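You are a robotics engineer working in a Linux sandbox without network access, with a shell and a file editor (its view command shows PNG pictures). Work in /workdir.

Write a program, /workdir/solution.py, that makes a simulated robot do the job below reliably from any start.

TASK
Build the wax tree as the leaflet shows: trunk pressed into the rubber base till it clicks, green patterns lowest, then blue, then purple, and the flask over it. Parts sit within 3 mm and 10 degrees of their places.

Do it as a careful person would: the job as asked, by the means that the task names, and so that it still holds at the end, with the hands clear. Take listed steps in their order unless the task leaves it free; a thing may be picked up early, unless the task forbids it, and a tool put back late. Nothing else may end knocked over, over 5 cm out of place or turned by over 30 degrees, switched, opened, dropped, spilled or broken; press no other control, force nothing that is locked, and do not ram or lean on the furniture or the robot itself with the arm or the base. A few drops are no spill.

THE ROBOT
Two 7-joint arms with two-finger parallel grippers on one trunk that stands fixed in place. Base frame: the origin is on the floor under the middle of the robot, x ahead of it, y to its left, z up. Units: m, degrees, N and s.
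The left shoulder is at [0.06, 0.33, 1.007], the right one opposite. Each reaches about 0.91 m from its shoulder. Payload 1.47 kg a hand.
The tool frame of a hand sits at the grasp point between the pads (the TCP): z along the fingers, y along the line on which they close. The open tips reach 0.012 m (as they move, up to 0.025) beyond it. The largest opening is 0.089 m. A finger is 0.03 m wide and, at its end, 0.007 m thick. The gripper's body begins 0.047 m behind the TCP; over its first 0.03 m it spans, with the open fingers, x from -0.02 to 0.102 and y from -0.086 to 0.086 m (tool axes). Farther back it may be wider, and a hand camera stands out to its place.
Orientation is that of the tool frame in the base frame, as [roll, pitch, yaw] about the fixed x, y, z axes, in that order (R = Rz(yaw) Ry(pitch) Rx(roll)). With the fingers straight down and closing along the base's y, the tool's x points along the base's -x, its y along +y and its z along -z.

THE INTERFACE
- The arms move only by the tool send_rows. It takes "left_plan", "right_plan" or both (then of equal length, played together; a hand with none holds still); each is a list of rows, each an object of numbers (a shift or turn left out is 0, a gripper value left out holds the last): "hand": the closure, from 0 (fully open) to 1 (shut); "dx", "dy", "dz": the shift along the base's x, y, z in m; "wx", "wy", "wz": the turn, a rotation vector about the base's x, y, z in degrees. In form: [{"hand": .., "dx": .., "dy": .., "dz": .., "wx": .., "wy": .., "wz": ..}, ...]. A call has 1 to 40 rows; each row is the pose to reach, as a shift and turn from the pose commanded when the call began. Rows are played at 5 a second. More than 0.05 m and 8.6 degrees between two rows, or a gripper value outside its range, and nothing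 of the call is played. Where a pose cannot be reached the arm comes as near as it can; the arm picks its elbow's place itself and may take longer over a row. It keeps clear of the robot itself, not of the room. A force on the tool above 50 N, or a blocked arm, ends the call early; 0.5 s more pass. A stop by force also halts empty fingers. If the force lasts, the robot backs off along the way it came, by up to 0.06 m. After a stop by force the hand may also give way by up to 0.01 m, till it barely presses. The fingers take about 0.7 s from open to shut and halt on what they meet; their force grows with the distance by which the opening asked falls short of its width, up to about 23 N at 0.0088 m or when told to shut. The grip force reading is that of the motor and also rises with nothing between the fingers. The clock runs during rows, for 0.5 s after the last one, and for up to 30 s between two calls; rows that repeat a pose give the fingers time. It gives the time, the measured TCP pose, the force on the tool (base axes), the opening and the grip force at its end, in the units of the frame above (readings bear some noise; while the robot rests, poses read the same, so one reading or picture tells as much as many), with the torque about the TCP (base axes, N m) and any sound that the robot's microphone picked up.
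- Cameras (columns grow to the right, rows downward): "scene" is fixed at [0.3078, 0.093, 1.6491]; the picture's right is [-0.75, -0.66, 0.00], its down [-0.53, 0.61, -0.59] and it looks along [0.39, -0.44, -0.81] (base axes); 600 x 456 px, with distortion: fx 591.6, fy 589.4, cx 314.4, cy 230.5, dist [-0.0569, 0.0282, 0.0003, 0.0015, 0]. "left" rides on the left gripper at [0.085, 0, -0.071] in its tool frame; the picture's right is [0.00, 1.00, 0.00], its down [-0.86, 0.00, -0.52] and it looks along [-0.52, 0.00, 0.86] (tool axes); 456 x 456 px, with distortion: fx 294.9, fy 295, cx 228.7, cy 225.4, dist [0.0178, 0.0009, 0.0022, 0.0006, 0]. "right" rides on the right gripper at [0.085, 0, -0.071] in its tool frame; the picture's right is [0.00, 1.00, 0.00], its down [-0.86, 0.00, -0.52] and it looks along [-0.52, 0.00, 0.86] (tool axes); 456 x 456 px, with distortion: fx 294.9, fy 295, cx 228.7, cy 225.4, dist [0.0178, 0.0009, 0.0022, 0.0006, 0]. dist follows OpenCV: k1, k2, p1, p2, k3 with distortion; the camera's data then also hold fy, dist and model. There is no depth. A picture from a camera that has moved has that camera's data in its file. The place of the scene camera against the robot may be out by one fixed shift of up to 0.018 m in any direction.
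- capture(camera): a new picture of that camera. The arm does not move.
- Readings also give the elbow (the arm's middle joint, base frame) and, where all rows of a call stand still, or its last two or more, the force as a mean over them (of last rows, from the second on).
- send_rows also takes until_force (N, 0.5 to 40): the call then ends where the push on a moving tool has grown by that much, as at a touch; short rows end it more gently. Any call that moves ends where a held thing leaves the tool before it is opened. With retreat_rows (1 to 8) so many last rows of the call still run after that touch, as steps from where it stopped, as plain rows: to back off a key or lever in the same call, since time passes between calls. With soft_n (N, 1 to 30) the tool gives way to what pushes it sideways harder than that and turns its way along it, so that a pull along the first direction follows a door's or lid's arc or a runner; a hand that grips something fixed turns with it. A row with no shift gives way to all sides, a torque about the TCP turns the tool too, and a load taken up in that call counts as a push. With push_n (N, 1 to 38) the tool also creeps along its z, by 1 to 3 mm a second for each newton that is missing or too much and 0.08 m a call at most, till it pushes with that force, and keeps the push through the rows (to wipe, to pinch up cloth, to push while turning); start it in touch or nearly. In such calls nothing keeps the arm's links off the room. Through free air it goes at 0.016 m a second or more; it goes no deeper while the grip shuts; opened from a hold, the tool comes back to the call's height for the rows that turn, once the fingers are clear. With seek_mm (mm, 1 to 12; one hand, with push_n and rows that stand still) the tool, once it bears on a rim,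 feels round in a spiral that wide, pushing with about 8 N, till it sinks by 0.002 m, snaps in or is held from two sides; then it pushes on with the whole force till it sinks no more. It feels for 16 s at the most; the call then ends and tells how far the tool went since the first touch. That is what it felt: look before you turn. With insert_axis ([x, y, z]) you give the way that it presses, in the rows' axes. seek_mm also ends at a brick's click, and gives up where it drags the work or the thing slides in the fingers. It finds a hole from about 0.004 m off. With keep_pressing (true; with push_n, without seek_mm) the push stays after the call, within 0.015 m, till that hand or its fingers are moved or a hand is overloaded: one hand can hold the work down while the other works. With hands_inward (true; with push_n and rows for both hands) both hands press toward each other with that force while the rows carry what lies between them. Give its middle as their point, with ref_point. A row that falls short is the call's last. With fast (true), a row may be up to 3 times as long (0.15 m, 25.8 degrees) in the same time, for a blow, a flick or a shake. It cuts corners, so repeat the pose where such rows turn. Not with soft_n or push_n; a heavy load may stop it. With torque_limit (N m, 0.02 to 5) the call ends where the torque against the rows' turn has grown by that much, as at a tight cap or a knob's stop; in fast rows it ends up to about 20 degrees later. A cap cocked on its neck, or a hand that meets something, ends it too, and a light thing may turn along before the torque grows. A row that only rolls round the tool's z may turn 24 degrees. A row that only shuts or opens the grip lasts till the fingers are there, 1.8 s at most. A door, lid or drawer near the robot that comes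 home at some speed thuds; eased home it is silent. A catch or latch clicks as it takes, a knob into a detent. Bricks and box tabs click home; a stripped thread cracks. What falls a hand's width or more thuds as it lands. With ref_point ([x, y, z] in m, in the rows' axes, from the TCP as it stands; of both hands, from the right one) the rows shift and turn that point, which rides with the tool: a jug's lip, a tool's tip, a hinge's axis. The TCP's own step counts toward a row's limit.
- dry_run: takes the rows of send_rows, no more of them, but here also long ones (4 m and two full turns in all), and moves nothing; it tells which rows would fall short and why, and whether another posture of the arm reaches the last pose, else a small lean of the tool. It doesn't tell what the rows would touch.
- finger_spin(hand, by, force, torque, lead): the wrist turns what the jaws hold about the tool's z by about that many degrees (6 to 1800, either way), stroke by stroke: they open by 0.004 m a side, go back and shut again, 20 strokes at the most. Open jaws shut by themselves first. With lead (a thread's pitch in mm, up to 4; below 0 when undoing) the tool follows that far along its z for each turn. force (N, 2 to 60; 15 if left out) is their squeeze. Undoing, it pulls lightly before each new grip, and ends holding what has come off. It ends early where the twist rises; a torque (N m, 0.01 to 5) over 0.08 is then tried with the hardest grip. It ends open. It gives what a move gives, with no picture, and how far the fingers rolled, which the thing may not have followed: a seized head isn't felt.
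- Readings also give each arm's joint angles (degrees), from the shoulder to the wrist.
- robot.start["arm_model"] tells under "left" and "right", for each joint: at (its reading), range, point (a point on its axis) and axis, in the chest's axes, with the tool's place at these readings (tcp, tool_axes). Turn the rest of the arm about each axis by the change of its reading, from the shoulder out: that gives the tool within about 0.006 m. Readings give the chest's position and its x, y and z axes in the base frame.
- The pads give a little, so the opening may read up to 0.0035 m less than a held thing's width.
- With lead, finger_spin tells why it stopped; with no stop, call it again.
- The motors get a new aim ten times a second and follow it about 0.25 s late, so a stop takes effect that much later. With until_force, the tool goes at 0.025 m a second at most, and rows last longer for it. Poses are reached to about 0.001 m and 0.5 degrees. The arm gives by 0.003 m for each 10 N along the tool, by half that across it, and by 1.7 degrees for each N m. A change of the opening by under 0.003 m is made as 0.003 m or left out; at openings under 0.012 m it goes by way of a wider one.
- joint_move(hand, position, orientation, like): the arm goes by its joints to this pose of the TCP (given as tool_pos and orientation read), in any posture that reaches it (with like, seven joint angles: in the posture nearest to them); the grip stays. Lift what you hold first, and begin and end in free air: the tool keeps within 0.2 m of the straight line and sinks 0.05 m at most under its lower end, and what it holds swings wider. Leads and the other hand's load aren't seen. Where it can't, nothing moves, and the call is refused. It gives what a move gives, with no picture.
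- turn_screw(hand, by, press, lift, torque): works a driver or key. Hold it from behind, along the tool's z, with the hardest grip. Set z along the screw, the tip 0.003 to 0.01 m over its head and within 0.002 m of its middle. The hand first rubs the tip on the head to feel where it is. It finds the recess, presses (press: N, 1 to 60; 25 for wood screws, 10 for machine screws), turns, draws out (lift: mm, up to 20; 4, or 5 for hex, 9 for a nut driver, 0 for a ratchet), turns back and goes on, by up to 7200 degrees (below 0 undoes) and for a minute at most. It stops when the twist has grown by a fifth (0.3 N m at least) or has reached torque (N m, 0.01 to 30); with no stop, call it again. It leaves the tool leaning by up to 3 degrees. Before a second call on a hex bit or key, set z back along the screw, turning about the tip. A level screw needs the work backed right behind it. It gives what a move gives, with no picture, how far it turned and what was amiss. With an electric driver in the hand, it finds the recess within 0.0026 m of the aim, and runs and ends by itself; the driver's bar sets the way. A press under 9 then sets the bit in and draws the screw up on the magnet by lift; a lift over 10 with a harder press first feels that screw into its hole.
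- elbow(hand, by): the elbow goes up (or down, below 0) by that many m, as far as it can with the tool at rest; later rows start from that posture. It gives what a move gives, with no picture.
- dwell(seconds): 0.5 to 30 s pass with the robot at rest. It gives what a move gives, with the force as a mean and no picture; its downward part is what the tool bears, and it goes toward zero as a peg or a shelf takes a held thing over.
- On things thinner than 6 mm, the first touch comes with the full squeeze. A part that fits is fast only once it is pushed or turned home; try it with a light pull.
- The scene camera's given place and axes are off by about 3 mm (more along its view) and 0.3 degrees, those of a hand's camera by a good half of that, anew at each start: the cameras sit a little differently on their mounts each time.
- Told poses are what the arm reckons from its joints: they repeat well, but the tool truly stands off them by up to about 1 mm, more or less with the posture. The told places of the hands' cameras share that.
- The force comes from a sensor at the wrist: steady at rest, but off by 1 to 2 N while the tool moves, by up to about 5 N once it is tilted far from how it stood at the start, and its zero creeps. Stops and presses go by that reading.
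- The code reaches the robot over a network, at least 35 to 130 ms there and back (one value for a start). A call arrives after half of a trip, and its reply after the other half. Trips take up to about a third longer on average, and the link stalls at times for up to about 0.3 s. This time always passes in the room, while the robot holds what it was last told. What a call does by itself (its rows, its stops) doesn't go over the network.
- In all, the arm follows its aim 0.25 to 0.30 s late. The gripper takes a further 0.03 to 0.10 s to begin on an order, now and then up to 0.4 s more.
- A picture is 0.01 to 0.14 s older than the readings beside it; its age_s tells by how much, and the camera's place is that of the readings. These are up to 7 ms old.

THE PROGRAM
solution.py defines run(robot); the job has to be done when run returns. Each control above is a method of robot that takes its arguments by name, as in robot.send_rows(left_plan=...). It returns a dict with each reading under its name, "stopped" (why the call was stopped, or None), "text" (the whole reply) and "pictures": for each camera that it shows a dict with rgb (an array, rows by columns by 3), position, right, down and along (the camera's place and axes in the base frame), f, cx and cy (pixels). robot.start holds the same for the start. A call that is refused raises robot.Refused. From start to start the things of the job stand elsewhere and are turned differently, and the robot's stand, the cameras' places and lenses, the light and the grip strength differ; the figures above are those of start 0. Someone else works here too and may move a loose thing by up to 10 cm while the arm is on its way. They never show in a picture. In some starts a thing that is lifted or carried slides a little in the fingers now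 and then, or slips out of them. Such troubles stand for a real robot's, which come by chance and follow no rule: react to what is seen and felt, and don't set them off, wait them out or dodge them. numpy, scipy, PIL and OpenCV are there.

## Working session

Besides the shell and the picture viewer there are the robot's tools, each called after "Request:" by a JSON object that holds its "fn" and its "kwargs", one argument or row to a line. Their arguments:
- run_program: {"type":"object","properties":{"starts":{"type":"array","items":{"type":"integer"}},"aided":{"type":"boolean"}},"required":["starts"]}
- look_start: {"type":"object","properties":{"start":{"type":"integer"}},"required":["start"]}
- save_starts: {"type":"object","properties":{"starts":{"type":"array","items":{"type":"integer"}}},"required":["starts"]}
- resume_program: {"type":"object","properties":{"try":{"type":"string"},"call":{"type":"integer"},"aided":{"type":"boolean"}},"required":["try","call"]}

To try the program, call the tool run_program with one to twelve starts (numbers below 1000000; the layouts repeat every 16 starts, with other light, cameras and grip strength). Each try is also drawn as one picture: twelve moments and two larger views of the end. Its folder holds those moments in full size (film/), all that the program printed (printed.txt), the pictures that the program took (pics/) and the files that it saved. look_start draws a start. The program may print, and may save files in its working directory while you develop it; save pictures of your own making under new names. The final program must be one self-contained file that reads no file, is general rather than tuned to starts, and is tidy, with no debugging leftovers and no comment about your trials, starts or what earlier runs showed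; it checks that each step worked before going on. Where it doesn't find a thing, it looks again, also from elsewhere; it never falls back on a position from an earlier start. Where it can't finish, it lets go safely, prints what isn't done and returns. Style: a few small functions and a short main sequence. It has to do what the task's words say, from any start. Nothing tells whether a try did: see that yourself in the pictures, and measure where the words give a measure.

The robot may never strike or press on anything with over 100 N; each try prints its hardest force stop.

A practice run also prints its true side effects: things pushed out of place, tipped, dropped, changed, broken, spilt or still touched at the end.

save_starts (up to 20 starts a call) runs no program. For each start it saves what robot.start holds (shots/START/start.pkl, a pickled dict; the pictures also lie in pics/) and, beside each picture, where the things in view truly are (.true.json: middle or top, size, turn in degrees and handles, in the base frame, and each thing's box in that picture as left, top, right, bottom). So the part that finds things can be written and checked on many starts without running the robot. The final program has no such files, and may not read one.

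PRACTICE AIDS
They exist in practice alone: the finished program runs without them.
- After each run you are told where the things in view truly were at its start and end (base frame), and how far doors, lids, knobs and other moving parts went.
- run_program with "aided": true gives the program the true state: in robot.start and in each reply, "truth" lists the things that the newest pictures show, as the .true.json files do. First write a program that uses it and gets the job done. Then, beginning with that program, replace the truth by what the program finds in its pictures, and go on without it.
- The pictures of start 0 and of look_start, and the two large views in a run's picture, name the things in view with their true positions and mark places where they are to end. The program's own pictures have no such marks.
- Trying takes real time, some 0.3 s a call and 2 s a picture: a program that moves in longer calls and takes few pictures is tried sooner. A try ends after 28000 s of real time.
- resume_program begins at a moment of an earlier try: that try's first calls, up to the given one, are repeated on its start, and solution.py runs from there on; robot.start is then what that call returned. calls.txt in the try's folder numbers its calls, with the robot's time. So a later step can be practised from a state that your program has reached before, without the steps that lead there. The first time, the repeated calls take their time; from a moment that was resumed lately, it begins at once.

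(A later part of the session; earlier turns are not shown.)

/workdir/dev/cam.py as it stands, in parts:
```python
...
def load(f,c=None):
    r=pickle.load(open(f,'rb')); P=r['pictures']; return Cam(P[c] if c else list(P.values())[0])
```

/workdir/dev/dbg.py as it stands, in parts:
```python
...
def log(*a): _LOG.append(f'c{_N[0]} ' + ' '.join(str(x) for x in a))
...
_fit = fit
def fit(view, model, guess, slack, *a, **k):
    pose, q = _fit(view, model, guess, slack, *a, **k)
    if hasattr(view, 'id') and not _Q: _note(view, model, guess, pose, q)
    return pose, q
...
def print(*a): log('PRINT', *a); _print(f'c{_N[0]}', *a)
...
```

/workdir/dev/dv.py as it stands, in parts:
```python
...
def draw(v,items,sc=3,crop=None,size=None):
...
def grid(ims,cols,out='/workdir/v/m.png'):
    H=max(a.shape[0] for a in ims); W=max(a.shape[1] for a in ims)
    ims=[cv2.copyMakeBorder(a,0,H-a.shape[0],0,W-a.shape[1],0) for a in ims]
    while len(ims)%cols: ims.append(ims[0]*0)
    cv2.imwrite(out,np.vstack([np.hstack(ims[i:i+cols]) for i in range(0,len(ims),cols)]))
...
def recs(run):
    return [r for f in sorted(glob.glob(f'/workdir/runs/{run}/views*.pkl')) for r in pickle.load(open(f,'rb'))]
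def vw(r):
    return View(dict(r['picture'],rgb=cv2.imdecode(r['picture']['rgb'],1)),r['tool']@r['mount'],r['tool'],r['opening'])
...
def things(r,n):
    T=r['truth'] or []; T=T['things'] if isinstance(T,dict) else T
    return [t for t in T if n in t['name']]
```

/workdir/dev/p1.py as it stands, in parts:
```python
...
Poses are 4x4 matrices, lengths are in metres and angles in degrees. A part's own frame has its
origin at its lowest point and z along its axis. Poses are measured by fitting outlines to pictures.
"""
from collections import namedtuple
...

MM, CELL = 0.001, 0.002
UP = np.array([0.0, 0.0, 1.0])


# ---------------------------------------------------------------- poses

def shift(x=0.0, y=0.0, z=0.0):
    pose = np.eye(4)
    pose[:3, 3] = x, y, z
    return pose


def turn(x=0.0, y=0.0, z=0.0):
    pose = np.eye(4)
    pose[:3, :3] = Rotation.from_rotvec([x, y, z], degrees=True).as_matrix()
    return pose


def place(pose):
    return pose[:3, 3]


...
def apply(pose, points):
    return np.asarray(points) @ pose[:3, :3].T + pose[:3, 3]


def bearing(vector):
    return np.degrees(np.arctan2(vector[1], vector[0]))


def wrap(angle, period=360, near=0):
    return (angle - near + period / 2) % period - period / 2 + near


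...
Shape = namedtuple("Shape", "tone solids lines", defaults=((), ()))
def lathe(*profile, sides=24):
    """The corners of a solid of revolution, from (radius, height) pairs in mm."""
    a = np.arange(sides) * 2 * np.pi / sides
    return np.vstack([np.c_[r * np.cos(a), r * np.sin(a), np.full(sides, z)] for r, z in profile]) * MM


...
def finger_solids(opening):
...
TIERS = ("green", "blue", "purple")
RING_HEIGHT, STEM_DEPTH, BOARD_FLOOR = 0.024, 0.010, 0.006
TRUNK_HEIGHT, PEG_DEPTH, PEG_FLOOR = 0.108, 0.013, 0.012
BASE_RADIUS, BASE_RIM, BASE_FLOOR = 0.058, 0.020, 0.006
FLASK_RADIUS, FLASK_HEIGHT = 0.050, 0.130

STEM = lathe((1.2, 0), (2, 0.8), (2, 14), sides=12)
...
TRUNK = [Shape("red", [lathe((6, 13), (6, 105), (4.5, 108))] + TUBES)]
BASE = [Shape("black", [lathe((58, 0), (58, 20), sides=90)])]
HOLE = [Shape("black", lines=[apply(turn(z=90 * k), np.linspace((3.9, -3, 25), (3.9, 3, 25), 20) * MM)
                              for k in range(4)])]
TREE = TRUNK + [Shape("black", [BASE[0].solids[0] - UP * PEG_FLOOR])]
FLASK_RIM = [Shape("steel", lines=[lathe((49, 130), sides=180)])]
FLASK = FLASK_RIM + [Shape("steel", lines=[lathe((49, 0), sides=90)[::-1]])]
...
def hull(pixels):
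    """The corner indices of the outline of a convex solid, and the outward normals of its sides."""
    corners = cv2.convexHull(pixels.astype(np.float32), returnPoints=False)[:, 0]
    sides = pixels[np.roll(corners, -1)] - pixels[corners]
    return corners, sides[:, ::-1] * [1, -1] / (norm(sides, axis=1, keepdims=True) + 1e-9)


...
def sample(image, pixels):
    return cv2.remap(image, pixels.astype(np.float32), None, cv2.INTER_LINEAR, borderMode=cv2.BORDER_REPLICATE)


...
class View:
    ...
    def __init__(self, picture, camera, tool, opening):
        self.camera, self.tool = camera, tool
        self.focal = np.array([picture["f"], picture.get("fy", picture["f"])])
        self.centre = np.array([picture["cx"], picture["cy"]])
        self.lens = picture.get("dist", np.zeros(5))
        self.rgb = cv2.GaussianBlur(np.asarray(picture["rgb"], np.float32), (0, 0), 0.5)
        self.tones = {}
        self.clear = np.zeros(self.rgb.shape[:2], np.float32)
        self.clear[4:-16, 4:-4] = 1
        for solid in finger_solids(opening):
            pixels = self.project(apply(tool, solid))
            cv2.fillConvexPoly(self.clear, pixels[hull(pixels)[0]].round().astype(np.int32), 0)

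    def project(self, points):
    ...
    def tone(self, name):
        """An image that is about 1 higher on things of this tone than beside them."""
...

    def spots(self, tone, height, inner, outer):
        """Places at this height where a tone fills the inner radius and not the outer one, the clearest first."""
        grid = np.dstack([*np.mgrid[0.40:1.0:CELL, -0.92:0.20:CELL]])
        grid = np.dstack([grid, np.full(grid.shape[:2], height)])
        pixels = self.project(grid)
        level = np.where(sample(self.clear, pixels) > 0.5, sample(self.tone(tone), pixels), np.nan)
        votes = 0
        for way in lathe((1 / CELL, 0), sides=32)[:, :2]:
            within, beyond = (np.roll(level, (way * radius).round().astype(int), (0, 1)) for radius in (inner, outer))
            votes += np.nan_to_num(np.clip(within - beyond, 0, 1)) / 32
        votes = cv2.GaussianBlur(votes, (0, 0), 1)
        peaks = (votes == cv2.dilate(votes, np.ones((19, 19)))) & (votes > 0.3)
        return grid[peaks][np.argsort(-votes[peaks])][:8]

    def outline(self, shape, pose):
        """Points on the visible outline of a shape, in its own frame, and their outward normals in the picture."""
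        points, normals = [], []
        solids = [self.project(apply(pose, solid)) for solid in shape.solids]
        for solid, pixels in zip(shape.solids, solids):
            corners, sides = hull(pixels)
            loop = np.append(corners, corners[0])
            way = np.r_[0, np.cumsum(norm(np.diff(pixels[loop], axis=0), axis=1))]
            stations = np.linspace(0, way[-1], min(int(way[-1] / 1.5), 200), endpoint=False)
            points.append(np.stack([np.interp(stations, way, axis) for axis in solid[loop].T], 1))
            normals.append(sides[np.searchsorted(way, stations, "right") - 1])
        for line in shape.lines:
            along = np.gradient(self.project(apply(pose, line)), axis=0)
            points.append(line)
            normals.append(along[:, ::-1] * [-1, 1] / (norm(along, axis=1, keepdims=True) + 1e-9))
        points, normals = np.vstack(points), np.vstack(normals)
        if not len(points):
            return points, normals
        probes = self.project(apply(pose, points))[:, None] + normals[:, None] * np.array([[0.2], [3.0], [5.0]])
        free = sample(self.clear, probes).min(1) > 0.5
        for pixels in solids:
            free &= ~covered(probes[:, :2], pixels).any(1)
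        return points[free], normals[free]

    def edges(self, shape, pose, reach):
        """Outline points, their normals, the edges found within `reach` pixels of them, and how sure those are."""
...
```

View /workdir/v/m.png

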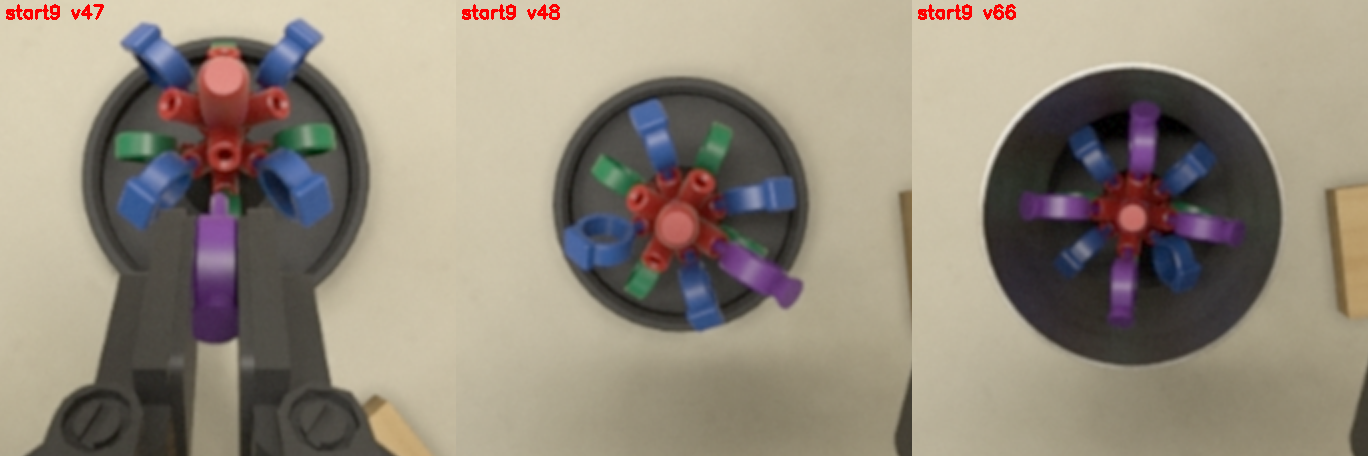

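```bash
cd /workdir/dev; cp p1.py p1_v1.py; cp p2.py p2_v1.py; cp dbg.py dbg_v1.py; python - <<'E'
s=open('p1.py').read()
s=s.replace('''MM, CELL = 0.001, 0.002
UP = np.array([0.0, 0.0, 1.0])
''','''MM, CELL = 0.001, 0.002
UP = np.array([0.0, 0.0, 1.0])
TABLE = 0.74
GRID = np.dstack(np.broadcast_arrays(*np.mgrid[0.40:1.0:CELL, -0.92:0.20:CELL], TABLE))
''')
s=s.replace('''BASE_RADIUS, BASE_RIM, BASE_FLOOR = 0.058, 0.020, 0.006
FLASK_RADIUS, FLASK_HEIGHT = 0.050, 0.130
''','''BASE_RIM, BASE_FLOOR, FLASK_HEIGHT = 0.020, 0.008, 0.130
''')
s=s.replace('''        for solid in finger_solids(opening):
            pixels = self.project(apply(tool, solid))
            cv2.fillConvexPoly(self.clear, pixels[hull(pixels)[0]].round().astype(np.int32), 0)
''','''        self.hide([apply(tool, solid) for solid in finger_solids(opening)], 0)

    def hide(self, solids, margin=4):
        """Leaves out what lies behind these solids or within some pixels of them."""
        for pixels in map(self.project, solids):
            corners = pixels[hull(pixels)[0]].round().astype(np.int32)
            cv2.fillConvexPoly(self.clear, corners, 0)
            cv2.polylines(self.clear, [corners], True, 0, 2 * margin + 1)
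        return self
''')
s=s.replace('''        self.camera, self.tool = camera, tool
''','''        self.camera = camera
''')
a=s.index('    def spots('); b=s.index('    def outline(')
s=s[:a]+'''    def plan(self, image, height):
        """An image laid onto the grid at a height over the table; what can't be seen is NaN."""
        pixels = self.project(GRID + UP * height)
        plan = sample(image, pixels)
        plan[sample(self.clear, pixels) < 0.5] = np.nan
        return plan

    def spots(self, tone, height, inner, outer):
        """Places where a tone fills the inner radius (mm) and not the outer one, the clearest first."""
        level, votes = self.plan(self.tone(tone), height), 0
        for way in lathe((1 / CELL, 0), sides=32)[:, :2]:
            within, beyond = (np.roll(level, (way * radius).round().astype(int), (0, 1)) for radius in (inner, outer))
            votes += np.nan_to_num(np.clip(within - beyond, 0, 1)) / 32
        votes = cv2.GaussianBlur(votes, (0, 0), 1)
        peaks = (votes == cv2.dilate(votes, np.ones((19, 19)))) & (votes > 0.15)
        return GRID[peaks][np.argsort(-votes[peaks])]

'''+s[b:]
a=s.index('def fit(view')
s=s[:a]+'''def fit(views, model, guess, slack, reaches=(14, 10, 6, 3, 2), pivot=0.0):
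    """Fits a model's pose to pictures; gives the pose and the share of the outline that lies on edges.

    slack is how far the guess may be off, along and about its own axes (mm, degrees), at the height `pivot`.
    """
    def posed(x):
        move = x * slack
        return guess @ shift(*(move[:3] * MM + UP * pivot)) @ turn(*move[3:]) @ shift(z=-pivot)

    def misses(x):
        pose = posed(x)
        return np.concatenate([((view.project(apply(pose, points)) - pixels) * normals).sum(1)
                               for view, points, normals, pixels, _ in found])

    x = np.zeros(6)
    for reach in reaches:
        found = [(view, *view.edges(shape, posed(x), reach)) for view in views for shape in model]
        sure = np.concatenate([edges[-1] for edges in found])
        if sure.sum() < 8:
            return guess, 0.0
        miss, start = misses(x), x
        jacobian = np.stack([(misses(x + step) - miss) * 100 for step in np.eye(6) / 100], 1)
        for _ in range(4):
            weight = sure / (1 + ((miss + jacobian @ (x - start)) * 3 / reach) ** 2) * (3 / reach) ** 2
            lever = jacobian.T * weight
            x = np.linalg.solve(lever @ jacobian + np.eye(6), lever @ (jacobian @ start - miss))
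    return posed(x), float(np.mean(sure * (abs(misses(x)) < 1)))


def best_fit(views, model, guesses, slack, **options):
    return max((fit(views, model, guess, slack, **options) for guess in guesses), key=lambda result: result[1])
'''
s=s.replace('''TREE = TRUNK +''','''BORE = [Shape("black", lines=[lathe((2.4, 10))])]
TREE = TRUNK +''')
open('p1.py','w').write(s)
E
cat > c14.py <<'E'
from dv import *
SH=np.array([.06,-.33,TABLE])
print({(json.load(open(f))if 0 else 0) for f in []}, sorted({t['foot_top_z'][0] for f in glob.glob('/workdir/shots/*/pics/*scene.true.json') for t in (lambda j:j['things'] if isinstance(j,dict) else j)(json.load(open(f))) if 'base' in t['name']}))
ims=[]
for s in (0,2,3,5,6,8,9,10,11,12,13,14):
    R=recs(f'011_start{s}'); S=[r for r in R if r['tool'][2,3]>1.1]
    r=[r for r in S if abs(r['tool'][1,3]+.2)<.01][1+s%5]; v=vw(r)
    sp=[p for p in v.spots('black',.016,0,6) if norm(p-SH)<.79][:20]; out=[]; it=[]
    for p in sp:
        T,q=fit([v],BORE,shift(*p+UP*.006),[3,3,0,0,0,0],(3,2,2)); out.append(round(q,2))
        if q>.7: it.append((BORE,T))
    print(s,1+s%5,out)
    a=draw(v,it,1).copy()
    v2=v
    col=v2.plan(v2.rgb,0); bare=norm(np.log((col+5)/np.nanmedian(col+5,(0,1))),axis=2)<.25
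    room=cv2.distanceTransform(bare.astype(np.uint8),cv2.DIST_L2,5)*(norm(GRID-SH,axis=2)<.68); p=GRID.reshape(-1,3)[np.argmax(room)]
    px=v2.project(p); cv2.circle(a,tuple(px.astype(int).tolist()),int(room.max()*2*.62),(0,0,255),1); ims.append(a[60:400])
grid(ims,3)
E
python c14.py
```

```text
set() [0.74]
0 1 [1.0, 0.62, 0.71, 0.83, 0.68, 0.71, 0.87, 0.75, 0.67, 0.81, 0.39, 0.53, 0.58, 0.75, 0.71, 0.93, 1.0, 0.71, 1.0, 0.28]
2 3 [0.54, 0.34, 0.73, 0.71, 0.62, 0.5, 0.67, 0.79, 0.61, 0.51, 0.67, 0.83, 0.36, 0.71, 0.71, 0.78, 0.83, 1.0, 1.0, 0.87]
3 4 [0.5, 0.42, 0.92, 0.42, 1.0, 0.67, 0.79, 0.5, 0.33, 0.58, 0.57, 0.42, 0.73, 0.53, 0.38, 0.83, 0.87, 0.5, 0.58, 0.38]
5 1 [0.33, 0.79, 0.62, 0.67, 0.83, 0.86, 0.71, 0.87, 0.79, 0.71, 0.56, 0.39, 0.79, 0.71, 0.86, 0.58, 0.67, 0.61, 1.0, 0.53]
6 2 [0.54, 0.79, 0.83, 0.54, 0.5, 0.5, 0.53, 0.5, 0.38, 0.87, 0.83, 0.76, 0.73, 0.71, 0.68, 0.51, 0.7, 1.0, 0.34, 0.85]
8 4 [0.54, 0.38, 0.33, 0.71, 0.67, 0.83, 0.71, 0.67, 0.46, 0.37, 0.92, 0.54, 0.55, 0.67, 0.75, 0.87, 0.58, 0.81, 1.0, 0.81]
9 5 [1.0, 0.59, 0.65, 0.75, 0.58, 0.39, 0.58, 0.63, 0.38, 0.74, 0.46, 0.67, 0.67, 0.62, 0.52, 0.38, 0.81, 0.58, 0.53, 0.49]
10 1 [0.5, 0.88, 0.54, 0.91, 0.83, 0.71, 0.5, 0.58, 0.45, 0.79, 1.0, 0.69, 0.83, 0.34, 0.65, 0.82, 0.7, 0.79, 0.74, 0.67]
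11 2 [0.38, 0.74, 0.7, 0.57, 0.88, 0.58, 0.67, 0.75, 0.78, 0.5, 0.46, 0.54, 0.69, 0.58, 0.33, 0.72, 0.83, 0.58, 0.72, 1.0]
12 3 [0.79, 0.69, 0.83, 0.74, 0.82, 0.75, 0.39, 0.74, 0.78, 0.83, 0.6, 0.82, 0.58, 0.67, 0.33, 1.0, 0.38, 0.52, 1.0, 0.46]
13 4 [0.58, 0.38, 0.67, 0.75, 0.38, 0.75, 0.75, 0.53, 0.67, 0.58, 0.45, 0.97, 0.82, 0.48, 0.67, 1.0, 0.79, 0.72, 0.55, 0.67]
14 5 [0.67, 0.81, 0.75, 0.92, 0.78, 0.53, 0.79, 0.42, 0.33, 0.83, 0.8, 0.62, 0.96, 0.35, 0.73, 0.58, 0.57, 0.73, 0.69, 1.0]
```

View /workdir/v/m.png

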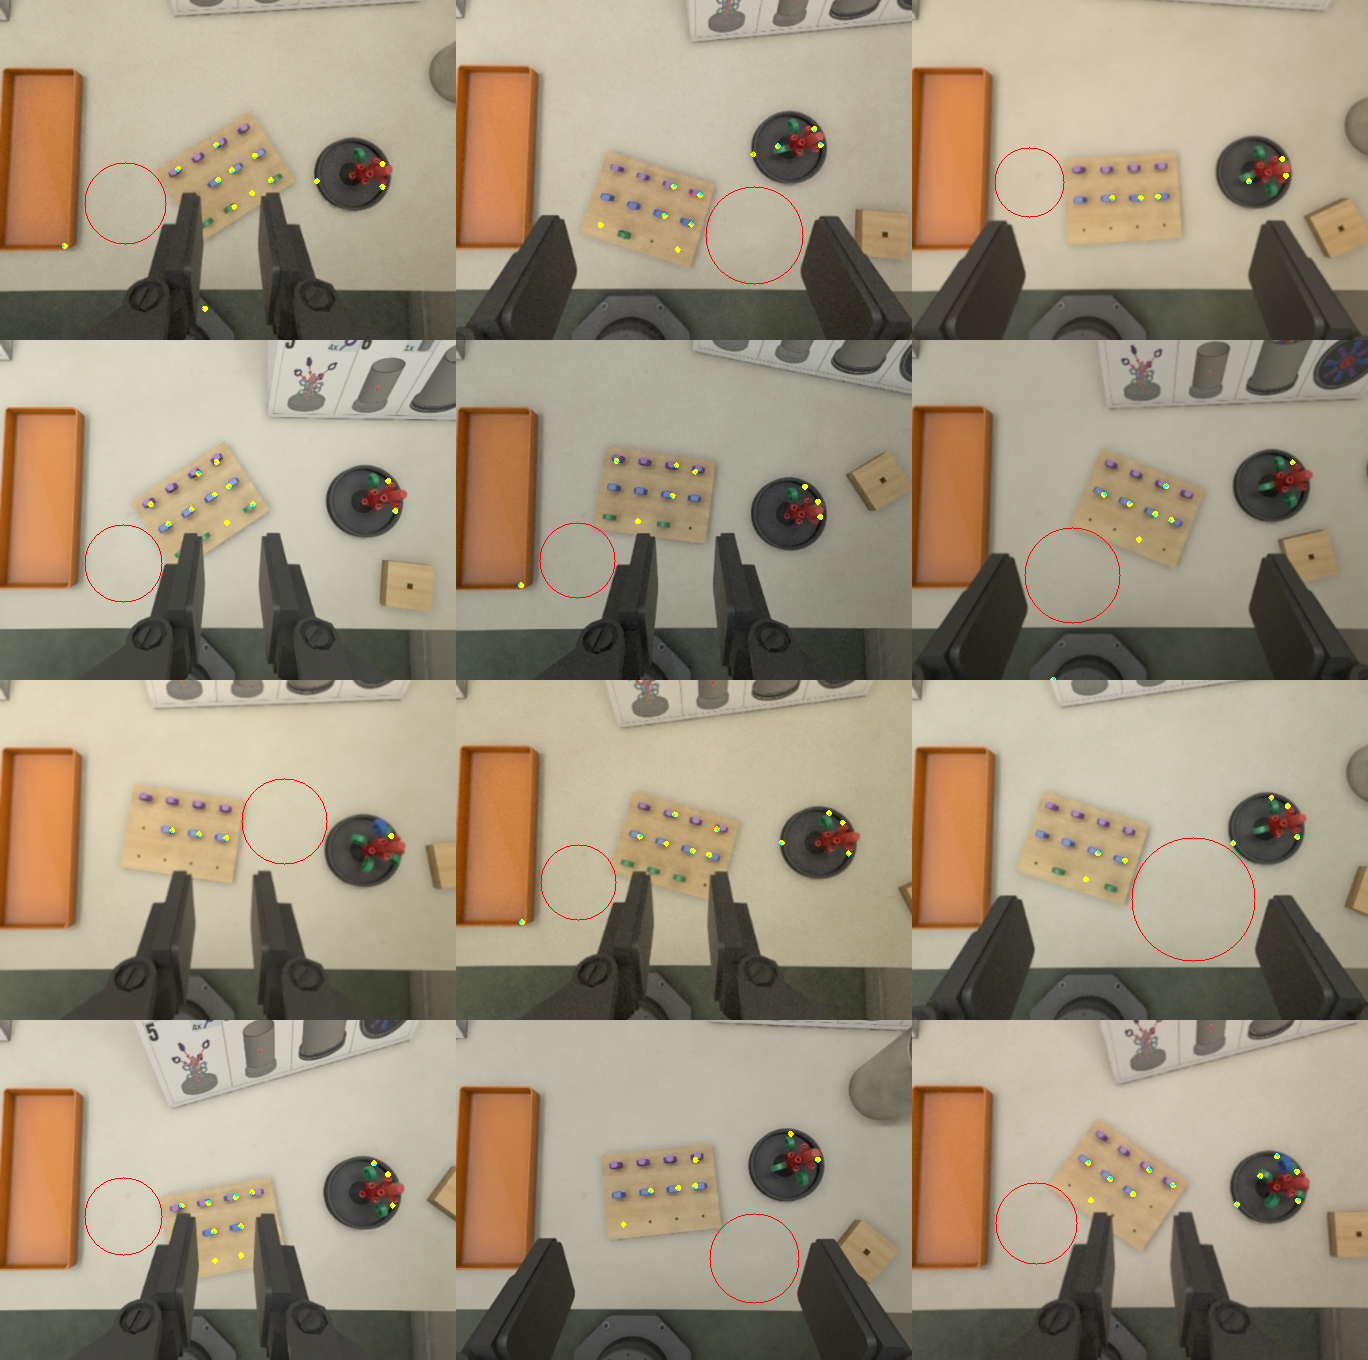

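```bash
cd /workdir/dev; python - <<'E'
s=open('p1.py').read()
a=s.index('BASE = ['); b=s.index('FLASK_RIM =')
s=s[:a]+'''BASE = [Shape("black", [lathe((58, -12), (58, 8), (51, 8), sides=90)])]
PEG_HOLE = [Shape("black", lines=[apply(turn(z=90 * k), np.linspace((3.9, -3, 13), (3.9, 3, 13), 20) * MM)
                                  for k in range(4)])]
STEM_HOLE = [Shape("black", lines=[lathe((2.4, 10))])]
'''+s[b:]
s=s.replace('''origin at its lowest point and z along its axis. Poses are measured by fitting outlines to pictures.
''','''origin at its foot and z along its axis; the rubber base shares the frame of the trunk that sits in it.
Poses are measured by fitting the parts' outlines to pictures.
''').replace('BOARD_FLOOR','BLOCK_FLOOR')
open('p1.py','w').write(s)
E
cat > c15.py <<'E'
from dv import *
SH=np.array([.06,-.33,TABLE]); TREE=TRUNK+BASE
def ttree(r):
    t=things(r,'sprue trunk'); b=things(r,'sprue base')
    return shift(*b[0]['centre'][:2],.752)@turn(z=b[0]['yaw']) if b else None
for s in (2,3,5,6,8,9,11,12,13,14):
    R=recs(f'011_start{s}'); S=[r for r in R if r['tool'][2,3]>1.1 and r['call']>40]; out=[]
    for r in S[::3]+S[-1:]:
        v=vw(r); T0=ttree(r)
        if T0 is None: continue
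        p=v.spots('black',.02,53,63)[0]
        T,q=best_fit([v],TREE,[shift(*p+UP*.012)@turn(z=y) for y in range(0,180,22)],[8,8,0,0,0,30],reaches=(6,4,2,2))
        out.append('%.2f/%.0f/%.0f'%(q,norm(place(T)-place(T0))*1000,wrap(bearing(T[:,0])-bearing(T0[:,0]),90)))
    i=[i for i,r in enumerate(R) if len(r['fits'])==2 and r['fits'][0][0][0][0]=='steel'][0]; r=R[i]; v=vw(r); g=r['fits'][1][1]; g[2,3]=.752
    F=r['fits'][0][2]; tf=things(r,'flask')[0]; o=''
    for M in (TREE,BASE):
        T,q=fit([v],M,g,[3,3,0,0,0,0]); o+=' %.2f %s'%(q,((place(T)-place(ttree(r)))[:2]*1000).round(1))
    bad=max(fit([v],TREE,shift(*d)@g,[3,3,0,0,0,0])[1] for d in ((.04,0),(-.04,0),(0,.04),(0,-.04),(.06,.06)))
    r=R[-1]; v=vw(r); T,q=fit([v],TRUNK,g,[3,3,0,0,0,5]); F,qf=fit([v],FLASK_RIM,g@shift(z=-.004),[5,5,5,0,0,0],pivot=.13)
    print(s,*out,'| inflask',o,'bad %.2f'%bad,'| end %.2f %.2f'%(q,qf),((place(F)-place(T))*1000).round(1))
E
python c15.py
```

```text
2 0.93/0/0 0.90/1/0 0.85/1/-1 0.80/0/-1 0.69/2/-1 0.69/2/-1 | inflask  0.62 [0.9 0.1] 0.65 [0.9 0.2] bad 0.23 | end 0.35 1.00 [ 0.7 -0.3 -2.8]
3 0.86/2/0 0.90/1/-1 0.83/4/2 0.81/2/2 0.70/3/1 0.93/3/21 | inflask  0.53 [1.3 1. ] 0.60 [1.3 1.1] bad 0.10 | end 0.32 1.00 [ 0.1 -0.2 -4.7]
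5 0.90/1/-0 0.90/0/-0 0.85/1/1 0.79/1/2 0.70/1/2 0.83/0/14 | inflask  0.57 [-0.   0.1] 0.59 [-0.   0.1] bad 0.09 | end 0.32 1.00 [ 0.  -0.4 -3.4]
6 0.95/2/0 0.91/2/1 0.86/2/2 0.77/3/2 0.73/4/-1 0.73/4/-1 | inflask  0.55 [0.8 0.8] 0.60 [0.8 0.9] bad 0.12 | end 0.32 1.00 [ 0.4 -0.6 -3.6]
8 0.89/1/-0 0.91/1/-1 0.82/1/-0 0.78/1/1 0.73/1/-1 0.81/1/20 | inflask  0.56 [ 0.3 -0.3] 0.59 [ 0.4 -0.3] bad 0.14 | end 0.34 1.00 [ 0.4 -0.2 -4.2]
9 0.87/2/-0 0.91/2/-0 0.83/2/1 0.80/2/4 0.74/1/-0 0.74/1/-0 | inflask  0.56 [ 1.3 -0.8] 0.60 [ 1.2 -0.7] bad 0.18 | end 0.33 1.00 [ 0.8 -0.2 -3.9]
11 0.88/2/1 0.92/2/0 0.83/1/-0 0.78/2/4 0.71/0/-0 0.71/0/-0 | inflask  0.60 [-0.3 -1.1] 0.66 [-0.3 -1.1] bad 0.10 | end 0.33 1.00 [ 0.1 -2.7 -3.8]
12 0.92/1/-2 0.92/0/-0 0.87/0/-2 0.91/1/0 0.74/1/-0 0.72/2/-0 | inflask  0.56 [-0.   1.7] 0.58 [0.  1.7] bad 0.18 | end 0.37 1.00 [ 0.  -0.5 -3.1]
13 0.94/2/-0 0.93/2/-1 0.88/2/0 0.78/2/0 0.69/1/-2 0.69/1/-2 | inflask  0.59 [-0.9 -0.5] 0.65 [-0.8 -0.5] bad 0.21 | end 0.37 1.00 [ 0.4  0.6 -3.7]
14 0.87/2/-0 0.85/3/-1 0.84/3/-1 0.76/3/4 0.72/2/0 0.72/2/0 | inflask  0.58 [ 2.3 -0.2] 0.63 [ 2.3 -0.1] bad 0.10 | end 0.28 1.00 [ 0.2  0.3 -3.2]
```

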